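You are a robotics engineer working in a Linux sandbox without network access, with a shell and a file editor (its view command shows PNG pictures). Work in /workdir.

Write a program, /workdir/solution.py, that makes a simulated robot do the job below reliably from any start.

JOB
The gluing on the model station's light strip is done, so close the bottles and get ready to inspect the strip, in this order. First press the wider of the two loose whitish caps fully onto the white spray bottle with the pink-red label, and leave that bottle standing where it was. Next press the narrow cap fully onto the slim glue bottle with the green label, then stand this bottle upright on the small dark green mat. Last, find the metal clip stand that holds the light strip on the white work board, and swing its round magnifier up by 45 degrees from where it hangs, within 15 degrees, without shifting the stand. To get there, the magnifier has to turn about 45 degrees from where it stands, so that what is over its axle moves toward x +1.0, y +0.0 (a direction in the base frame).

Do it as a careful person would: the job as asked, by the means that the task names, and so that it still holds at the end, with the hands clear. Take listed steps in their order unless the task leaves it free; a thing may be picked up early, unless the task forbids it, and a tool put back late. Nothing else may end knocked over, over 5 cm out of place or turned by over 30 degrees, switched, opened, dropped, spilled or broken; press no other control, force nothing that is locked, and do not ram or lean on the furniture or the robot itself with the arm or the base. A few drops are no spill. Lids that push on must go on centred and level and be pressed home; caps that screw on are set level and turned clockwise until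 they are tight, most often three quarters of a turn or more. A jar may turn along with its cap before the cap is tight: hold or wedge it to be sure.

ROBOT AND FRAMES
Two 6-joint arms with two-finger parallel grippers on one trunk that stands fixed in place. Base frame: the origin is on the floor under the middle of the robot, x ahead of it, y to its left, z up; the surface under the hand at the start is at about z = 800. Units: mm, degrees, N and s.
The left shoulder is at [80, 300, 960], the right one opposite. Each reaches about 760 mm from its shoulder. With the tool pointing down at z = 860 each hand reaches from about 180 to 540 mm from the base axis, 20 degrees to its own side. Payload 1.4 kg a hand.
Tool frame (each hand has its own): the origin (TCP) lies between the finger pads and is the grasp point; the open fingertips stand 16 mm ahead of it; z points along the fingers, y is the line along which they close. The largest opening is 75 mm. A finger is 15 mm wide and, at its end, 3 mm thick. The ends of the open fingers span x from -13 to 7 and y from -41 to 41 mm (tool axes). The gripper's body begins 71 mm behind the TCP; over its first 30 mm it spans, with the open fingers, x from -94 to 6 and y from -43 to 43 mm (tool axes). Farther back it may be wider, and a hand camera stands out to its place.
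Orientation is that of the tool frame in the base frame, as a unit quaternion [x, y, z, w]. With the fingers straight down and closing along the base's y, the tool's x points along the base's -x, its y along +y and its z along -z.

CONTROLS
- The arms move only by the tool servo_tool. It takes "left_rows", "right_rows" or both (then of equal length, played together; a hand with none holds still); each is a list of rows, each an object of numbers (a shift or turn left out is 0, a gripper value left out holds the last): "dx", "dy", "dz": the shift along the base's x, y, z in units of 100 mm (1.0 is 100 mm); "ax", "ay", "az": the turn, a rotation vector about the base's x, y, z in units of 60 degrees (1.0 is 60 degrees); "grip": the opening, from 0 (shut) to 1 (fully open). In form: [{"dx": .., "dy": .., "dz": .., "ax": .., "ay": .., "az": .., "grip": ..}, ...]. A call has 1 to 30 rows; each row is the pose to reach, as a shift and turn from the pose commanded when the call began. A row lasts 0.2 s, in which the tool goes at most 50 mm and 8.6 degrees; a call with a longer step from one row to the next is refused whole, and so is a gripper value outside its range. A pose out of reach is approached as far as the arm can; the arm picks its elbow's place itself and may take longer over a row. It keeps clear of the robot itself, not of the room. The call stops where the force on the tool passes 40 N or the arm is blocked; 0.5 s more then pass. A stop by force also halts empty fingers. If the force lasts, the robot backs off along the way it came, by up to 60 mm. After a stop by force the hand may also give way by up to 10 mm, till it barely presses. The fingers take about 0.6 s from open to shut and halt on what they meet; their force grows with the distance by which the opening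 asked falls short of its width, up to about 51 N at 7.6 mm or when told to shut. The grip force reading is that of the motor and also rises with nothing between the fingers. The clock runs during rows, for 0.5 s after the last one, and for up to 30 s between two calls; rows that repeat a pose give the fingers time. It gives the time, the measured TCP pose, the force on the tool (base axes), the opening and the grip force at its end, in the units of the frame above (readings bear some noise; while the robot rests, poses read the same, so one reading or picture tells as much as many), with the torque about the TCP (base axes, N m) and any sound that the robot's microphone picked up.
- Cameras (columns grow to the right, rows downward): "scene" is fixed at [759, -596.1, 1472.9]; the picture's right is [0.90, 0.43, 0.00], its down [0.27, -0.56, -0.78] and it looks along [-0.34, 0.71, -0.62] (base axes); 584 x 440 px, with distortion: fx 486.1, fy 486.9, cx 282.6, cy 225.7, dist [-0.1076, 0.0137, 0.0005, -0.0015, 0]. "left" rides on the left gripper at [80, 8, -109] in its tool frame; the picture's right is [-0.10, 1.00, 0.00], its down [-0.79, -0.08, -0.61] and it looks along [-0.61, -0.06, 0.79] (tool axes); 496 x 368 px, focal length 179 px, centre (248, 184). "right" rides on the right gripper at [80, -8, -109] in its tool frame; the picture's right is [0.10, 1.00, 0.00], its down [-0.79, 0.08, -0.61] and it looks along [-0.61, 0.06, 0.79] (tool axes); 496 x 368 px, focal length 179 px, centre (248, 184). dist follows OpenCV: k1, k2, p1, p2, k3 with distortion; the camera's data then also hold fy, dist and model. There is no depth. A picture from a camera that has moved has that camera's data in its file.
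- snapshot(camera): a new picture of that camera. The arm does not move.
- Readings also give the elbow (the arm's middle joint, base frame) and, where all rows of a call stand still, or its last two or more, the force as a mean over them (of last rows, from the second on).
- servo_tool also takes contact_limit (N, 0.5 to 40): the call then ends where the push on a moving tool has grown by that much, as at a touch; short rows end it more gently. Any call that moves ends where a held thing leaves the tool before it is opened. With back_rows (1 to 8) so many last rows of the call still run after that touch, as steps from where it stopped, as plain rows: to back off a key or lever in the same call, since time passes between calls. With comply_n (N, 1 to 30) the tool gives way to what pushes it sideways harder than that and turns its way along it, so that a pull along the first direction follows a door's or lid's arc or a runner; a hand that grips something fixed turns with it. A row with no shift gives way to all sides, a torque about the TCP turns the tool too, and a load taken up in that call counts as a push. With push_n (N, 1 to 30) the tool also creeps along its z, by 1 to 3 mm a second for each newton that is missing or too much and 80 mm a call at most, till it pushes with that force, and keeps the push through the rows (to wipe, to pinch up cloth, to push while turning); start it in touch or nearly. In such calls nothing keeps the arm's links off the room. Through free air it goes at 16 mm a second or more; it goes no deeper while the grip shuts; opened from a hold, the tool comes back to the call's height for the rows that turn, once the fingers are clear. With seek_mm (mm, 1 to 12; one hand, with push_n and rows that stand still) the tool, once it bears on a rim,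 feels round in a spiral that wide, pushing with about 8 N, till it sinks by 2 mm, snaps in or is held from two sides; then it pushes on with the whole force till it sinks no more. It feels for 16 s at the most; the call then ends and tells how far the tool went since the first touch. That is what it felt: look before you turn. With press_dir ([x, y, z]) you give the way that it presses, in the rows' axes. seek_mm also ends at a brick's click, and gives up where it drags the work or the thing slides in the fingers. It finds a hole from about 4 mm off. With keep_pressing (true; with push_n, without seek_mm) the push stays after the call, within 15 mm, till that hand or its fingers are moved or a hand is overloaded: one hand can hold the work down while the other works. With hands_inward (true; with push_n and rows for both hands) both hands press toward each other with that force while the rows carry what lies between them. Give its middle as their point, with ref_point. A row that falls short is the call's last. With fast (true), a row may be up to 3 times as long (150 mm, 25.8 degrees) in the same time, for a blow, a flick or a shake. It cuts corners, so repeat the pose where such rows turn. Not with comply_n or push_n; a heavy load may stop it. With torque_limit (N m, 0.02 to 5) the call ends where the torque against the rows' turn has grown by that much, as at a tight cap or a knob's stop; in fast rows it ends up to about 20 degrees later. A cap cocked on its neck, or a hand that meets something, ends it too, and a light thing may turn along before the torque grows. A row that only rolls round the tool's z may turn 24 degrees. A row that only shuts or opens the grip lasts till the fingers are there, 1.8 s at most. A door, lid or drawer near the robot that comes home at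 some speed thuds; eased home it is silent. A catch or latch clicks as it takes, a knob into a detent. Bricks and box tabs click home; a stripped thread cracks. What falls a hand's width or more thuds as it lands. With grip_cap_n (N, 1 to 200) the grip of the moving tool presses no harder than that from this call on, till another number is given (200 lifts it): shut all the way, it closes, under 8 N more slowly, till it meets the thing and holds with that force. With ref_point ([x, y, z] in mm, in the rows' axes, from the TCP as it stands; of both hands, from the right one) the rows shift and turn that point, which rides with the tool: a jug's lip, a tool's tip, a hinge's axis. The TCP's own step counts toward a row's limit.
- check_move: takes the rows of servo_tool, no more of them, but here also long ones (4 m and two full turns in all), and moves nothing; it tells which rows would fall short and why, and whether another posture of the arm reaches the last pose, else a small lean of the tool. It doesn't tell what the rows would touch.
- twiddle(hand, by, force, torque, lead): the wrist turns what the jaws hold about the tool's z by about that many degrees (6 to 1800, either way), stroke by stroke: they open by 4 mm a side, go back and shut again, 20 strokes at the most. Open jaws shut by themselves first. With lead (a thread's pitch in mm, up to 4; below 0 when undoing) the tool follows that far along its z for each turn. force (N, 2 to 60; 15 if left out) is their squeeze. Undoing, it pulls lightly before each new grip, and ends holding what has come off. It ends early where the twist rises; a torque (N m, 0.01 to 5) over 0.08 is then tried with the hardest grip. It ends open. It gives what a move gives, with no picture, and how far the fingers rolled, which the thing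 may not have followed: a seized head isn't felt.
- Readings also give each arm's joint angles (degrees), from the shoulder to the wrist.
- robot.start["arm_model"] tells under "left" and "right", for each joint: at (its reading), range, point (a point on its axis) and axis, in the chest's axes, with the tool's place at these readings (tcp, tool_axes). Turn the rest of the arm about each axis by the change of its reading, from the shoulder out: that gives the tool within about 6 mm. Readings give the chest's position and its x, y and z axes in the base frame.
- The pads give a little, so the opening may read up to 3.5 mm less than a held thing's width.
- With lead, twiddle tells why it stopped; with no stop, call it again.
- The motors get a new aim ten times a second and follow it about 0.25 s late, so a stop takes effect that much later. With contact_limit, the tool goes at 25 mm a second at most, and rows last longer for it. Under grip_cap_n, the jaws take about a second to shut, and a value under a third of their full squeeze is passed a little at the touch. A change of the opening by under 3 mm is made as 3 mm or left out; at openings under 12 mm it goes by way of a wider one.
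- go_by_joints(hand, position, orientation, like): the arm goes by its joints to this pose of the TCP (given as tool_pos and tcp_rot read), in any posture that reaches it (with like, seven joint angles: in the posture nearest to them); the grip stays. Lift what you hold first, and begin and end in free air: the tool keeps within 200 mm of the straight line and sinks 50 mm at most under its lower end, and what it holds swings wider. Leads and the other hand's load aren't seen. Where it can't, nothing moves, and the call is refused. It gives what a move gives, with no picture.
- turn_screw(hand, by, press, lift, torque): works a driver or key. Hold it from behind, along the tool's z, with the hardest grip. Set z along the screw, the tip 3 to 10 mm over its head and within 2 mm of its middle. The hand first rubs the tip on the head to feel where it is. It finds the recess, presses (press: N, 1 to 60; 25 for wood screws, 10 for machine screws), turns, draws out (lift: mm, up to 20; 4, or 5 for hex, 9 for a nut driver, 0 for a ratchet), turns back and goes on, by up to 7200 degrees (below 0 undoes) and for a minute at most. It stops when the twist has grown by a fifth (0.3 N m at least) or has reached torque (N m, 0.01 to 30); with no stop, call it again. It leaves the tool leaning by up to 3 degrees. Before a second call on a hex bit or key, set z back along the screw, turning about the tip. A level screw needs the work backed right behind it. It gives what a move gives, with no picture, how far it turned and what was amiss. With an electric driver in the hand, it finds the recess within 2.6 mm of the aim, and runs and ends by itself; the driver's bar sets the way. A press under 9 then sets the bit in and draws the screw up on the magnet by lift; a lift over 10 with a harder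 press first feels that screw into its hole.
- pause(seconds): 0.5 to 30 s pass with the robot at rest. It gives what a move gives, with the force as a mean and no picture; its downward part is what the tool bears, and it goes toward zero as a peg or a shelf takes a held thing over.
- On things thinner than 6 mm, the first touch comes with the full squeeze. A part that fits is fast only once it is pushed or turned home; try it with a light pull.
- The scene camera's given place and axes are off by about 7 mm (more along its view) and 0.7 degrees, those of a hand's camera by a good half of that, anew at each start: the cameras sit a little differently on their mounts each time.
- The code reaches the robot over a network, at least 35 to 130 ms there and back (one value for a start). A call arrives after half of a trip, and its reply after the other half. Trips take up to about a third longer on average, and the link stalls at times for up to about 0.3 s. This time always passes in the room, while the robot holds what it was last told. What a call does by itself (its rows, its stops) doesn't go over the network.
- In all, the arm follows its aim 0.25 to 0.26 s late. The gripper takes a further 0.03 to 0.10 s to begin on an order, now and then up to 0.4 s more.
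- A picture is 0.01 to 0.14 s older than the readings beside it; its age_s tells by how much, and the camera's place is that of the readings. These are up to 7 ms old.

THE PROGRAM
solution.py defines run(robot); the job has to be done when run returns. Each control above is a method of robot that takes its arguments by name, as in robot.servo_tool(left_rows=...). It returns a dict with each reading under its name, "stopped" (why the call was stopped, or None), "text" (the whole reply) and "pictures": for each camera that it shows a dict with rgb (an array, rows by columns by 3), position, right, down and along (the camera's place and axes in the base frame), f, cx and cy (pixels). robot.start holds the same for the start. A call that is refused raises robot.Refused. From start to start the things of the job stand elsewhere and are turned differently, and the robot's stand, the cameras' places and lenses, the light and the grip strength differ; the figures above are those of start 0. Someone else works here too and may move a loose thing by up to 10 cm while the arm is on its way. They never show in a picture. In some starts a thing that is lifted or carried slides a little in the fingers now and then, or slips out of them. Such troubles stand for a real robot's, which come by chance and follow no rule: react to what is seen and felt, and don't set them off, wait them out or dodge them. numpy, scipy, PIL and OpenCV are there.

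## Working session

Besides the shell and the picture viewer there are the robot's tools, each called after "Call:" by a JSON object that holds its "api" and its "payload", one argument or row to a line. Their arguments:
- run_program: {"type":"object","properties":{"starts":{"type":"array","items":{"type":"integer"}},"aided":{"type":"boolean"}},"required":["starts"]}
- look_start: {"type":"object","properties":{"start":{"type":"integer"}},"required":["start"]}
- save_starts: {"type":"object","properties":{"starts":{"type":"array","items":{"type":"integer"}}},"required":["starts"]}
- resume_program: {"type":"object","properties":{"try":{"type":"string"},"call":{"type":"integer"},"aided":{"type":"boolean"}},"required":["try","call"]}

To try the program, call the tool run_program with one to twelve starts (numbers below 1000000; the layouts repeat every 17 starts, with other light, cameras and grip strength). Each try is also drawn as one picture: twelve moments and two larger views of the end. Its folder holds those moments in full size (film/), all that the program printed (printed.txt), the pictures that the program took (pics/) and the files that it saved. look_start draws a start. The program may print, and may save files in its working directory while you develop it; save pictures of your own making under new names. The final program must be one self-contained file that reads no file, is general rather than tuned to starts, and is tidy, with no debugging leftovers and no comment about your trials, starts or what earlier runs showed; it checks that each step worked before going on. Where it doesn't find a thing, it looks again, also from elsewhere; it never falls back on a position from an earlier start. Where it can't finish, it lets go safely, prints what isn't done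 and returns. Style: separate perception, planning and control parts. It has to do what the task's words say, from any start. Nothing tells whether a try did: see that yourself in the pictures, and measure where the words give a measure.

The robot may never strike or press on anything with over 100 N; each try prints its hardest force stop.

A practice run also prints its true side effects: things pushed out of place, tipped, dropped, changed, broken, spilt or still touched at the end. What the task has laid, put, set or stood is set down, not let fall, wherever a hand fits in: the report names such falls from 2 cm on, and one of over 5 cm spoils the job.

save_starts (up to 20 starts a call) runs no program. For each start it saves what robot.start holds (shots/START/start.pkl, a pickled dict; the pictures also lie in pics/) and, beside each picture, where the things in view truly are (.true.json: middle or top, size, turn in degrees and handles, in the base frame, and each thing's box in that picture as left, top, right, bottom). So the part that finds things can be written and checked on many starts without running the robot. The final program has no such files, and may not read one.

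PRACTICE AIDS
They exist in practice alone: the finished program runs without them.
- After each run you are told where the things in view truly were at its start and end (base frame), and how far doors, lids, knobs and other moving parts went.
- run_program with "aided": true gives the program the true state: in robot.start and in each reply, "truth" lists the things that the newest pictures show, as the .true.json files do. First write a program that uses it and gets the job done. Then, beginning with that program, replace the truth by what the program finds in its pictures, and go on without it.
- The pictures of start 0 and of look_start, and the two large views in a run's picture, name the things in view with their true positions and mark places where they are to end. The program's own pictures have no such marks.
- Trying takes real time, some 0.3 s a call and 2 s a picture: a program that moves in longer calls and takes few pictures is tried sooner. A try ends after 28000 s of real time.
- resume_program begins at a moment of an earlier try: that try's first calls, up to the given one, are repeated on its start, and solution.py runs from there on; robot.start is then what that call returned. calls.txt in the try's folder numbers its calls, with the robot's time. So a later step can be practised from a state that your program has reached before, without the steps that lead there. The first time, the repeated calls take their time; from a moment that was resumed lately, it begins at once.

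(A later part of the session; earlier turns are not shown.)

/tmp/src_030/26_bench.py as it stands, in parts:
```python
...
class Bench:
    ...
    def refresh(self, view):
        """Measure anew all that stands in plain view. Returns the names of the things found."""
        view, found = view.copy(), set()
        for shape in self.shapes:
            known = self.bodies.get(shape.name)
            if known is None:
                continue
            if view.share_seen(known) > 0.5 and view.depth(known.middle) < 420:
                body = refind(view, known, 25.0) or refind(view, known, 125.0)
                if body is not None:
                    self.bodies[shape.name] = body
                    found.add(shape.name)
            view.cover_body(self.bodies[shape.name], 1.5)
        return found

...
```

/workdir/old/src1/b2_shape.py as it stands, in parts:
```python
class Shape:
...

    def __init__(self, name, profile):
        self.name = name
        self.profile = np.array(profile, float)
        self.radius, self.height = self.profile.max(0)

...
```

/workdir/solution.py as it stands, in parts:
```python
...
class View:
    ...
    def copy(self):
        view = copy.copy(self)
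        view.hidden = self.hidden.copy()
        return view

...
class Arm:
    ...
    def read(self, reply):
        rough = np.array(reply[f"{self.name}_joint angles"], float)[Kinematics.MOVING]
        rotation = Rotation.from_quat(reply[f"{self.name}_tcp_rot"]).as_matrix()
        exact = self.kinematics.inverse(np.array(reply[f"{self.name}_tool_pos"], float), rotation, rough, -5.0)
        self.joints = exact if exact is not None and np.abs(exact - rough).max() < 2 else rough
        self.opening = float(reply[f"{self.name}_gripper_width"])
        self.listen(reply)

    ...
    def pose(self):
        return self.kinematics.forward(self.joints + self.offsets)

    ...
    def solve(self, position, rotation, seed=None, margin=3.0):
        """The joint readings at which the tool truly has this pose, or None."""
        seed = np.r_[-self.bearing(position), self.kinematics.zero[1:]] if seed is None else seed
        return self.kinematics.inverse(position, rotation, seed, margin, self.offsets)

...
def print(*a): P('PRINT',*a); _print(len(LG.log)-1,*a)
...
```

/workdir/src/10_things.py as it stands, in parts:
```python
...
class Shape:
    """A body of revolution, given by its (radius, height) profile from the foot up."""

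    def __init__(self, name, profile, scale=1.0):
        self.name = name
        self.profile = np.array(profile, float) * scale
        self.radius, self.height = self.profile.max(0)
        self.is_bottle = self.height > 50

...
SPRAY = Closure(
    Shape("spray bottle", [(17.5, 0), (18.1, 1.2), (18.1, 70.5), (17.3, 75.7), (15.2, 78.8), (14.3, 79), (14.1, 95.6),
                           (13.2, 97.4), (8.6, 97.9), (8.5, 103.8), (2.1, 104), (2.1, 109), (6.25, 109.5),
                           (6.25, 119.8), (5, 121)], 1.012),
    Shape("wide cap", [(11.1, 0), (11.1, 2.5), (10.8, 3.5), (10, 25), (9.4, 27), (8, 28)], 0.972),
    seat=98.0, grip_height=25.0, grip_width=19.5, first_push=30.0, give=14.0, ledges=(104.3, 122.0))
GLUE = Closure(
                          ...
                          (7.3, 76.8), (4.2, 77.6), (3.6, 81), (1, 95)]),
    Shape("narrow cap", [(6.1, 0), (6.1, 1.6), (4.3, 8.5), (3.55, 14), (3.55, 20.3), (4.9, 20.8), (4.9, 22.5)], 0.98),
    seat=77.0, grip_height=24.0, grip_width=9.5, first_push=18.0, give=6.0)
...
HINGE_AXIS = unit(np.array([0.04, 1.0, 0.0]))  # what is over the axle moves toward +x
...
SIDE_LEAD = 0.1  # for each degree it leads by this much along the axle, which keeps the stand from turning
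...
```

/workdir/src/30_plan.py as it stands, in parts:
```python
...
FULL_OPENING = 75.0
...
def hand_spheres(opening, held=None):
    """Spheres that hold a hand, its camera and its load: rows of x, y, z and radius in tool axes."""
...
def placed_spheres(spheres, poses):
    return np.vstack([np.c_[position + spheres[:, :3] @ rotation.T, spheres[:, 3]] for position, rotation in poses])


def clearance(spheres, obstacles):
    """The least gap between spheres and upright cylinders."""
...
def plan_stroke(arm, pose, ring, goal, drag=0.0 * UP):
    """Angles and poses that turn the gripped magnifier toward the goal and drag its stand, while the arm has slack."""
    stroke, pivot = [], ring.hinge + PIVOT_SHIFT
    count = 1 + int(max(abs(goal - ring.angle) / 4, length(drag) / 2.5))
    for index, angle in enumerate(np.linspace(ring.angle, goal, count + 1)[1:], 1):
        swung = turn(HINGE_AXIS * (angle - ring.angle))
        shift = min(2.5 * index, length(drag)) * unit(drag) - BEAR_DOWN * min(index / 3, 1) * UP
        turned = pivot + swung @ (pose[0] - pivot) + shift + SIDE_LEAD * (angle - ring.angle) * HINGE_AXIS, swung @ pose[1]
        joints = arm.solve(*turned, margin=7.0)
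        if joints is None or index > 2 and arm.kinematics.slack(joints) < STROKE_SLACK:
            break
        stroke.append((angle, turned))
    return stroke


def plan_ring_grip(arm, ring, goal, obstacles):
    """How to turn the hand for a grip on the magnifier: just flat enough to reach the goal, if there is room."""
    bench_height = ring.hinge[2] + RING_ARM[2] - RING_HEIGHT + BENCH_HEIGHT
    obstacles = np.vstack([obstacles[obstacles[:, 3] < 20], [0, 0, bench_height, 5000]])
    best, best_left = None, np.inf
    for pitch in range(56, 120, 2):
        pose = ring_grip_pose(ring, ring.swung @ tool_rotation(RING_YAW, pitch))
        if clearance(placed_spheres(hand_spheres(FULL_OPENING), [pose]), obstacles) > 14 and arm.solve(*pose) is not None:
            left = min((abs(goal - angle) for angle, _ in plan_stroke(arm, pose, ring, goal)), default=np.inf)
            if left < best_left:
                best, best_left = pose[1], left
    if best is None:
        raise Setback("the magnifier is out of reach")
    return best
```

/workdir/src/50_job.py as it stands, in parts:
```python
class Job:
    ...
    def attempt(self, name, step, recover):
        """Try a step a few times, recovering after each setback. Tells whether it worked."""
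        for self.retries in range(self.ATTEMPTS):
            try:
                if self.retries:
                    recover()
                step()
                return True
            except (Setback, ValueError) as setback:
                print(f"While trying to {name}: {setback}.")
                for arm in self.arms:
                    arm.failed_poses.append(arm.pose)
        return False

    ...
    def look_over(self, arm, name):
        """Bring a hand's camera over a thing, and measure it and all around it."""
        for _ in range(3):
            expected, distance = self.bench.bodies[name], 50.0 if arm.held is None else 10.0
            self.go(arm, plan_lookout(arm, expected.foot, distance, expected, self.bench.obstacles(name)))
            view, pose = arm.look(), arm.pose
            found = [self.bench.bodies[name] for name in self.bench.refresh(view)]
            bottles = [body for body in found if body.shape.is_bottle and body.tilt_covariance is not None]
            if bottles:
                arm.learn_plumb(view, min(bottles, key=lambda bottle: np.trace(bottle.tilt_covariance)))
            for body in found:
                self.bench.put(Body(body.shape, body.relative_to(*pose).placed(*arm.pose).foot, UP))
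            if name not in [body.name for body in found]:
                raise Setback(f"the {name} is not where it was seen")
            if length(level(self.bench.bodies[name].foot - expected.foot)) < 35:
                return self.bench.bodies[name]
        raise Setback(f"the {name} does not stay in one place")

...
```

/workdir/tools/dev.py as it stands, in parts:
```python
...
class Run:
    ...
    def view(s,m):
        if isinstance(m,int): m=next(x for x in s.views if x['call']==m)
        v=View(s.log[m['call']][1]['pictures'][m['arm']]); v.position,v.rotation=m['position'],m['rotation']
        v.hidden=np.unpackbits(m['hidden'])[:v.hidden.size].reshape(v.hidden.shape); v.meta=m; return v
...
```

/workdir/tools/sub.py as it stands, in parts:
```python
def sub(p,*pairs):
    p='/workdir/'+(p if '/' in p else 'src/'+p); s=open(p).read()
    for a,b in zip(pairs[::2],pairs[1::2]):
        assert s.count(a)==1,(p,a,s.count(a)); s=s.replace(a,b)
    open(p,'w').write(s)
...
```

```bash
cd /workdir; cp -r src /tmp/src_032; cat tools/sub.py; awk 'length>120{print FILENAME": "FNR": "length}' src/*.py; python -m pyflakes --version 2>&1 | head -1; python -m flake8 --version 2>&1 | head -1; python -m pylint --version 2>&1 | head -1; cat tools/hooks.py
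```

```text
def sub(p,*pairs):
    p='/workdir/'+(p if '/' in p else 'src/'+p); s=open(p).read()
    for a,b in zip(pairs[::2],pairs[1::2]):
        assert s.count(a)==1,(p,a,s.count(a)); s=s.replace(a,b)
    open(p,'w').write(s)
def cut(p,a,b,new=''):
    p='/workdir/src/'+p; s=open(p).read(); i=s.index(a); j=s.index(b,i) if b else len(s); open(p,'w').write(s[:i]+new+s[j:])
src/30_plan.py: 294: 123
src/30_plan.py: 309: 122
python3.13: No module named pyflakes
python3.13: No module named flake8
python3.13: No module named pylint


# ---------------- DEV hooks
import pickle, traceback, time as _time, sys as _sys
np.set_printoptions(precision=1,suppress=True,linewidth=220)
TN={'spray bottle':'glue activator bottle','glue bottle':'instant glue bottle','wide cap':'spray cap','narrow cap':'glue cap'}
class Logger:
    def __init__(s,robot):
        s._r=robot; s.start=robot.start; s.Refused=robot.Refused; s.log=[('start',robot.start)]; s.T={}; s.args=[None]; s.views=[]; s.ev=[]; s._t(robot.start); s.fresh=set()
    def _t(s,rep):
        if rep.get('truth') is not None: s.fresh={t['name'] for t in rep['truth']}
        for t in rep.get('truth') or []: s.T[t['name']]=t
    def __getattr__(s,n):
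        f=getattr(s._r,n)
        def call(**kw):
            st=[fr.name for fr in traceback.extract_stack()[:-1] if fr.name not in('<lambda>','wrapped','call','play','follow')]
            tag='/'.join(st[st.index('do')+1:]) if 'do' in st else ''
            tag=tag.replace('attempt/','')
            rep=f(**kw); s._t(rep); s.log.append((f'{len(s.log)} {tag}',rep)); s.args.append((n,kw))
            if rep.get('heard') or rep.get('stopped'): P('  !!',tag,'heard',rep.get('heard'),'stopped',rep.get('stopped'))
            return rep
        return call
    def true(s,n):
        t=s.T.get(TN.get(n,n))
        if t is None: return np.full(3,np.nan)
        return np.array([*t['centre'][:2],t['foot_top_z'][0]],float) if 'foot_top_z' in t else np.array(t['centre'])
    def save(s): pickle.dump(s.log,open('log.pkl','wb')); pickle.dump(s.args,open('args.pkl','wb')); pickle.dump(s.views,open('views.pkl','wb')); pickle.dump(s.ev,open('ev.pkl','wb'))
LG=None
_out=[]
def P(*a): _out.append(' '.join([str(len(LG.log)-1)]+[('%.2f'%x if isinstance(x,(float,np.floating)) else str(x)) for x in a]))
_print=print
def print(*a): P('PRINT',*a); _print(len(LG.log)-1,*a)
def hook(owner,name,after):
    f=getattr(owner,name) if not isinstance(owner,dict) else owner[name]
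    def wrapped(*a,**k):
        r=f(*a,**k); after(r,*a,**k); return r
    if isinstance(owner,dict): owner[name]=wrapped
    else: setattr(owner,name,wrapped)
def B(b): return None if b is None else dict(name=b.name,foot=b.foot,axis=b.axis,q=b.quality,seen=b.seen,h=b.shape.height)
def tstate(n):
    t=LG.T.get(TN.get(n,n),{}); return (t.get('centre'),t.get('tilt'))
def _look(v,a):
    LG.views.append(dict(call=len(LG.log)-1,tag=LG.log[-1][0],arm=a.name,position=v.position,rotation=v.rotation,pose=a.pose,opening=a.opening,held=B(a.held),hidden=np.packbits(v.hidden),T=dict(LG.T),bodies={k:B(b) for k,b in JOB.bench.bodies.items()},joints=a.joints,offsets=a.offsets.copy()))
hook(Arm,'look',_look)
hook(Job,'scene_view',lambda v,j:LG.views.append(dict(call=len(LG.log)-1,tag=LG.log[-1][0],arm='scene',position=v.position,rotation=v.rotation,hidden=np.packbits(v.hidden),T=dict(LG.T))))
hook(Arm,'learn_plumb',lambda r,a,v,b,**k:P('   plumb',a.name,b.name,'tilt',np.degrees(b.axis[:2]),'off',a.offsets[3:]))
def _fit(r,v,g,*a,**k):
    if length(g.foot)<200: return P('   inhand',r.name,'moved',r.middle-g.middle,'turn %.0f q %.2f'%(angle_between(r.axis,g.axis),r.quality))
    P('   fit',r.name,r.foot,'err',r.foot-LG.true(r.name),'moved',r.foot-g.foot,'tilt %.1f q %.2f seen %.2f'%(r.tilt,r.quality,r.seen),'d %.0f'%v.depth(r.middle),LG.log[-1][0].split(' ')[-1])
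    LG.ev.append(('fit',len(LG.log)-1,B(r),k))
hook(globals(),'fit_body',_fit)
hook(globals(),'fit_in_clutter',lambda r,v,g,s:P('   clutter',r.name,r.foot,'moved',r.foot-g.foot,'q %.2f seen %.2f'%(r.quality,r.seen)))
hook(Bench,'locate_all',lambda r,b,v:[P('located',n,x.foot,'err',x.foot-LG.true(n),'support',x.quality) for n,x in b.bodies.items()]+[P('missing',r)])
hook(globals(),'find_mat',lambda r,v,*a,**k:P('mat',r and (round(float(r.score),2),r.middle,r.middle-LG.true('small craft mat'),yaw_of(r.across))))
hook(globals(),'fit_ring',lambda r,v,g,s:P('   ring',r[0].middle,'err',r[0].middle-LG.true('magnifier'),'score',r[1]))
hook(globals(),'find_magnifier',lambda r,*a:P('found ring err',r[0].middle-LG.true('magnifier'),'score',r[1]))
hook(globals(),'measure_swing',lambda r,v,h:P('swing',r[0].angle,r[1],'true',LG.T['magnifier']['now'] if 'magnifier' in LG.T else None))
hook(globals(),'measure_stand_shift',lambda r,*a:P('STAND',r[0],r[1],'true',np.array(LG.T['helping-hands stand']['centre'])-_follow.c if hasattr(_follow,'c') else None))
hook(globals(),'plan_stroke',lambda r,a,p,ring,goal,*d:d and P('STROKE',ring.angle,goal,'to',r[-1][0] if r else None,'drag',d[0],'slack',a.kinematics.slack(a.joints)))
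hook(globals(),'plan_capping',lambda r,*a,**k:P('plan capping',r[0].name,r[1]))
hook(globals(),'plan_carry',lambda r,*a:P('plan carry',r[0],r[1] and r[1].name,r[2]))
def _push(r,a,pose,lead,f):
    n=a.held.name; b={'wide cap':'spray bottle','narrow cap':'glue bottle'}[n]; u=unit(level(pose[1][:,2])); F=np.array([u,np.cross(UP,u),UP])
    P('   push',f,'at',F@(a.load.foot-JOB.bench.bodies[b].point(98 if n=='wide cap' else 77)),'w',a.opening,'F',np.array(LG.log[-1][1].get(a.name+'_mean force',[0,0,0])),tstate(n),tstate(b))
hook(Arm,'push',_push)
def _meas(r,j,a,name,*x,**k):
    if a.held is not None and a.held.name in('wide cap','narrow cap') and LG.T:
        u=unit(level(a.pose[1][:,2])); F=np.array([u,np.cross(UP,u),UP]); H={'wide cap':28,'narrow cap':22.6}[a.held.name]
        c=np.array(LG.T[TN[a.held.name]]['centre']); b=np.array(LG.T[TN[name]]['centre'])*[1,1,0]+[0,0,800]
        e=F@((a.load.point(H/2)-r.foot)-(c-b)); P('ALIGN',a.held.name,'est-true',e,'est',F@(a.load.foot-r.point(r.shape.height)),'held',a.held.foot); LG.ev.append(('align',len(LG.log)-1,a.held.name,e,F,c-b))
hook(Job,'measure',_meas)
hook(globals(),'ledge_error',lambda r,a,c,f:P('LEDGE',r,a.load.foot-f))
hook(Job,'lower_cap',lambda r,j,a,c,ro,ah:P('LOWER',c.cap.name,r))
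hook(Job,'press',lambda r,j,a,c,f:P('PRESS',a.held.name,a.snapped,a.load.foot-f-c.seat*UP))
hook(globals(),'track_held',lambda r,v,h:r is not h and h.quality and P('SLID',r.name,r.middle-h.middle,angle_between(r.axis,h.axis)))
hook(Arm,'shut',lambda r,a,f:P('shut',a.name,'w',a.opening,'f',LG.log[-1][1][a.name+'_finger_force']))
def _slide(r,a,p,rot=None,**k):
    P('   slide',a.name,'miss',a.pose[0]-p,*((a.held.name,a.load.foot,'w',a.opening,tstate(a.held.name)) if a.held is not None else ()))
hook(Arm,'slide',_slide)
hook(Arm,'travel',lambda r,a,g,*x:P('go',a.name,g[0],'yaw %.0f pitch %.0f'%(yaw_of(g[1][:,2]),angle_between(g[1][:,2],-UP)),'miss',a.pose[0]-g[0],'rows',len(LG.args[-1][1][a.name+'_rows']),'t',LG.log[-1][1].get('time')))
def _follow(r,a,poses,**k):
    if 'swing' in LG.log[-1][0] and 'magnifier' in LG.T:
        s=LG.T.get('helping-hands stand',{}); c=np.array(s.get('centre',[0,0,0])); _follow.c=getattr(_follow,'c',c) if s else c
        P('   follow','miss',a.pose[0]-poses[-1][0],'w',a.opening,'ring',LG.T['magnifier']['now'],'stand',c-_follow.c,s.get('yaw'),s.get('tilt'),'pz',LG.T['magnifier']['pivot'][2]-881,'rot',turn_of(a.pose[1]@poses[-1][1].T))
        if not s: del _follow.c
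hook(Arm,'follow',_follow)
_f0=Arm.follow
def _f1(a,poses,**k):
    j0,a0=a.joints.copy(),a.aim.copy(); path=a.trace(poses,margin=0.5); r=_f0(a,poses,**k)
    LG.ev.append(('follow',len(LG.log)-1,LG.log[-1][0],a.name,j0,a0,np.array(path),a.aim.copy(),a.joints.copy(),a.held and a.held.name,r)); return r
Arm.follow=_f1
JOB=None
def run(robot):
    global LG,JOB
    LG=Logger(robot); t0=_time.process_time()
    try:
        JOB=Job(LG); JOB.do()
    except Exception:
        print(traceback.format_exc()[-1500:])
    finally:
        P('cpu',_time.process_time()-t0,'time',LG.log[-1][1].get('time'))
        LG.save(); open('trace.txt','w').write('\n'.join(_out)+'\n')
```

```bash
cd /workdir; cat > /tmp/e.py <<'EOF'
import sys; sys.path.insert(0,'tools')
from sub import *
sub('10_things.py',
'''    def __init__(self, name, profile, scale=1.0):
        self.name = name
        self.profile = np.array(profile, float) * scale
''','''    def __init__(self, name, profile):
        self.name = name
        self.profile = np.array(profile, float)
''',
'''    Shape("spray bottle", [(17.5, 0), (18.1, 1.2), (18.1, 70.5), (17.3, 75.7), (15.2, 78.8), (14.3, 79), (14.1, 95.6),
                           (13.2, 97.4), (8.6, 97.9), (8.5, 103.8), (2.1, 104), (2.1, 109), (6.25, 109.5),
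                           (6.25, 119.8), (5, 121)], 1.012),
    Shape("wide cap", [(11.1, 0), (11.1, 2.5), (10.8, 3.5), (10, 25), (9.4, 27), (8, 28)], 0.972),
''','''    Shape("spray bottle", [(17.7, 0), (18.3, 1.2), (18.3, 71.35), (17.5, 76.6), (15.4, 79.75), (14.5, 79.95),
                           (14.3, 96.75), (13.35, 98.6), (8.7, 99.1), (8.6, 105.05), (2.1, 105.25), (2.1, 110.3),
                           (6.3, 110.8), (6.3, 121.25), (5.05, 122.45)]),
    Shape("wide cap", [(10.8, 0), (10.8, 2.4), (10.5, 3.4), (9.7, 24.3), (9.15, 26.25), (7.8, 27.2)]),
''',
'''[(6.1, 0), (6.1, 1.6), (4.3, 8.5), (3.55, 14), (3.55, 20.3), (4.9, 20.8), (4.9, 22.5)], 0.98),''',
'''[(6, 0), (6, 1.6), (4.2, 8.3), (3.5, 13.7), (3.5, 19.9), (4.8, 20.4), (4.8, 22.05)]),''')
sub('30_plan.py',
'''        turned = pivot + swung @ (pose[0] - pivot) + shift + SIDE_LEAD * (angle - ring.angle) * HINGE_AXIS, swung @ pose[1]
''','''        lead = SIDE_LEAD * (angle - ring.angle) * HINGE_AXIS
        turned = pivot + swung @ (pose[0] - pivot) + shift + lead, swung @ pose[1]
''',
'''        if clearance(placed_spheres(hand_spheres(FULL_OPENING), [pose]), obstacles) > 14 and arm.solve(*pose) is not None:
''','''        gap = clearance(placed_spheres(hand_spheres(FULL_OPENING), [pose]), obstacles)
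        if gap > 14 and arm.solve(*pose) is not None:
''')
sub('50_job.py',
'''        for self.retries in range(self.ATTEMPTS):
            try:
                if self.retries:
''','''        for retries in range(self.ATTEMPTS):
            self.retries = retries
            try:
                if retries:
''',
'''            found = [self.bench.bodies[name] for name in self.bench.refresh(view)]
''','''            names = self.bench.refresh(view)
            found = [self.bench.bodies[found_name] for found_name in names]
''',
'''            if name not in [body.name for body in found]:
''','''            if name not in names:
''')
sub('26_bench.py',
'''        view, found = view.copy(), set()
''','''        view, found = view.copy(), []
''','''                    found.add(shape.name)
''','''                    found.append(shape.name)
''')
EOF
python /tmp/e.py; bash tools/build.sh final; awk 'length>120{print FILENAME": "FNR": "length}' solution.py
cat > tools/unused.py <<'EOF'
import ast,re,collections
src=open('/workdir/solution.py').read(); t=ast.parse(src)
words=collections.Counter(re.findall(r'[A-Za-z_]\w*',src))
for n in ast.walk(t):
    if isinstance(n,(ast.FunctionDef,ast.ClassDef)) and words[n.name]<2: print('unused def',n.name)
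    if isinstance(n,(ast.Import,ast.ImportFrom)):
        for a in n.names:
            if words[a.asname or a.name]<2: print('unused import',a.name)
loads={n.id for n in ast.walk(t) if isinstance(n,ast.Name) and isinstance(n.ctx,ast.Load)}|{n.attr for n in ast.walk(t) if isinstance(n,ast.Attribute) and isinstance(n.ctx,ast.Load)}
for n in ast.walk(t):
    if isinstance(n,ast.Name) and isinstance(n.ctx,ast.Store) and n.id not in loads and n.id!='_': print('never read',n.id,n.lineno)
    if isinstance(n,ast.Attribute) and isinstance(n.ctx,ast.Store) and n.attr not in loads: print('attr never read',n.attr,n.lineno)
for f in ast.walk(t):
    if isinstance(f,ast.FunctionDef):
        L={n.id for n in ast.walk(f) if isinstance(n,ast.Name) and isinstance(n.ctx,ast.Load)}
        for a in f.args.args:
            if a.arg not in L and a.arg!='self': print('unused arg',f.name,a.arg)
        for n in ast.walk(f):
            if isinstance(n,ast.Name) and isinstance(n.ctx,ast.Store) and n.id not in L and n.id!='_': print('unused local',f.name,n.id)
EOF
python tools/unused.py; grep -n "DEV\|open(\|pickle\|truth" solution.py
```

```text
1755 solution.py
unused def run
```

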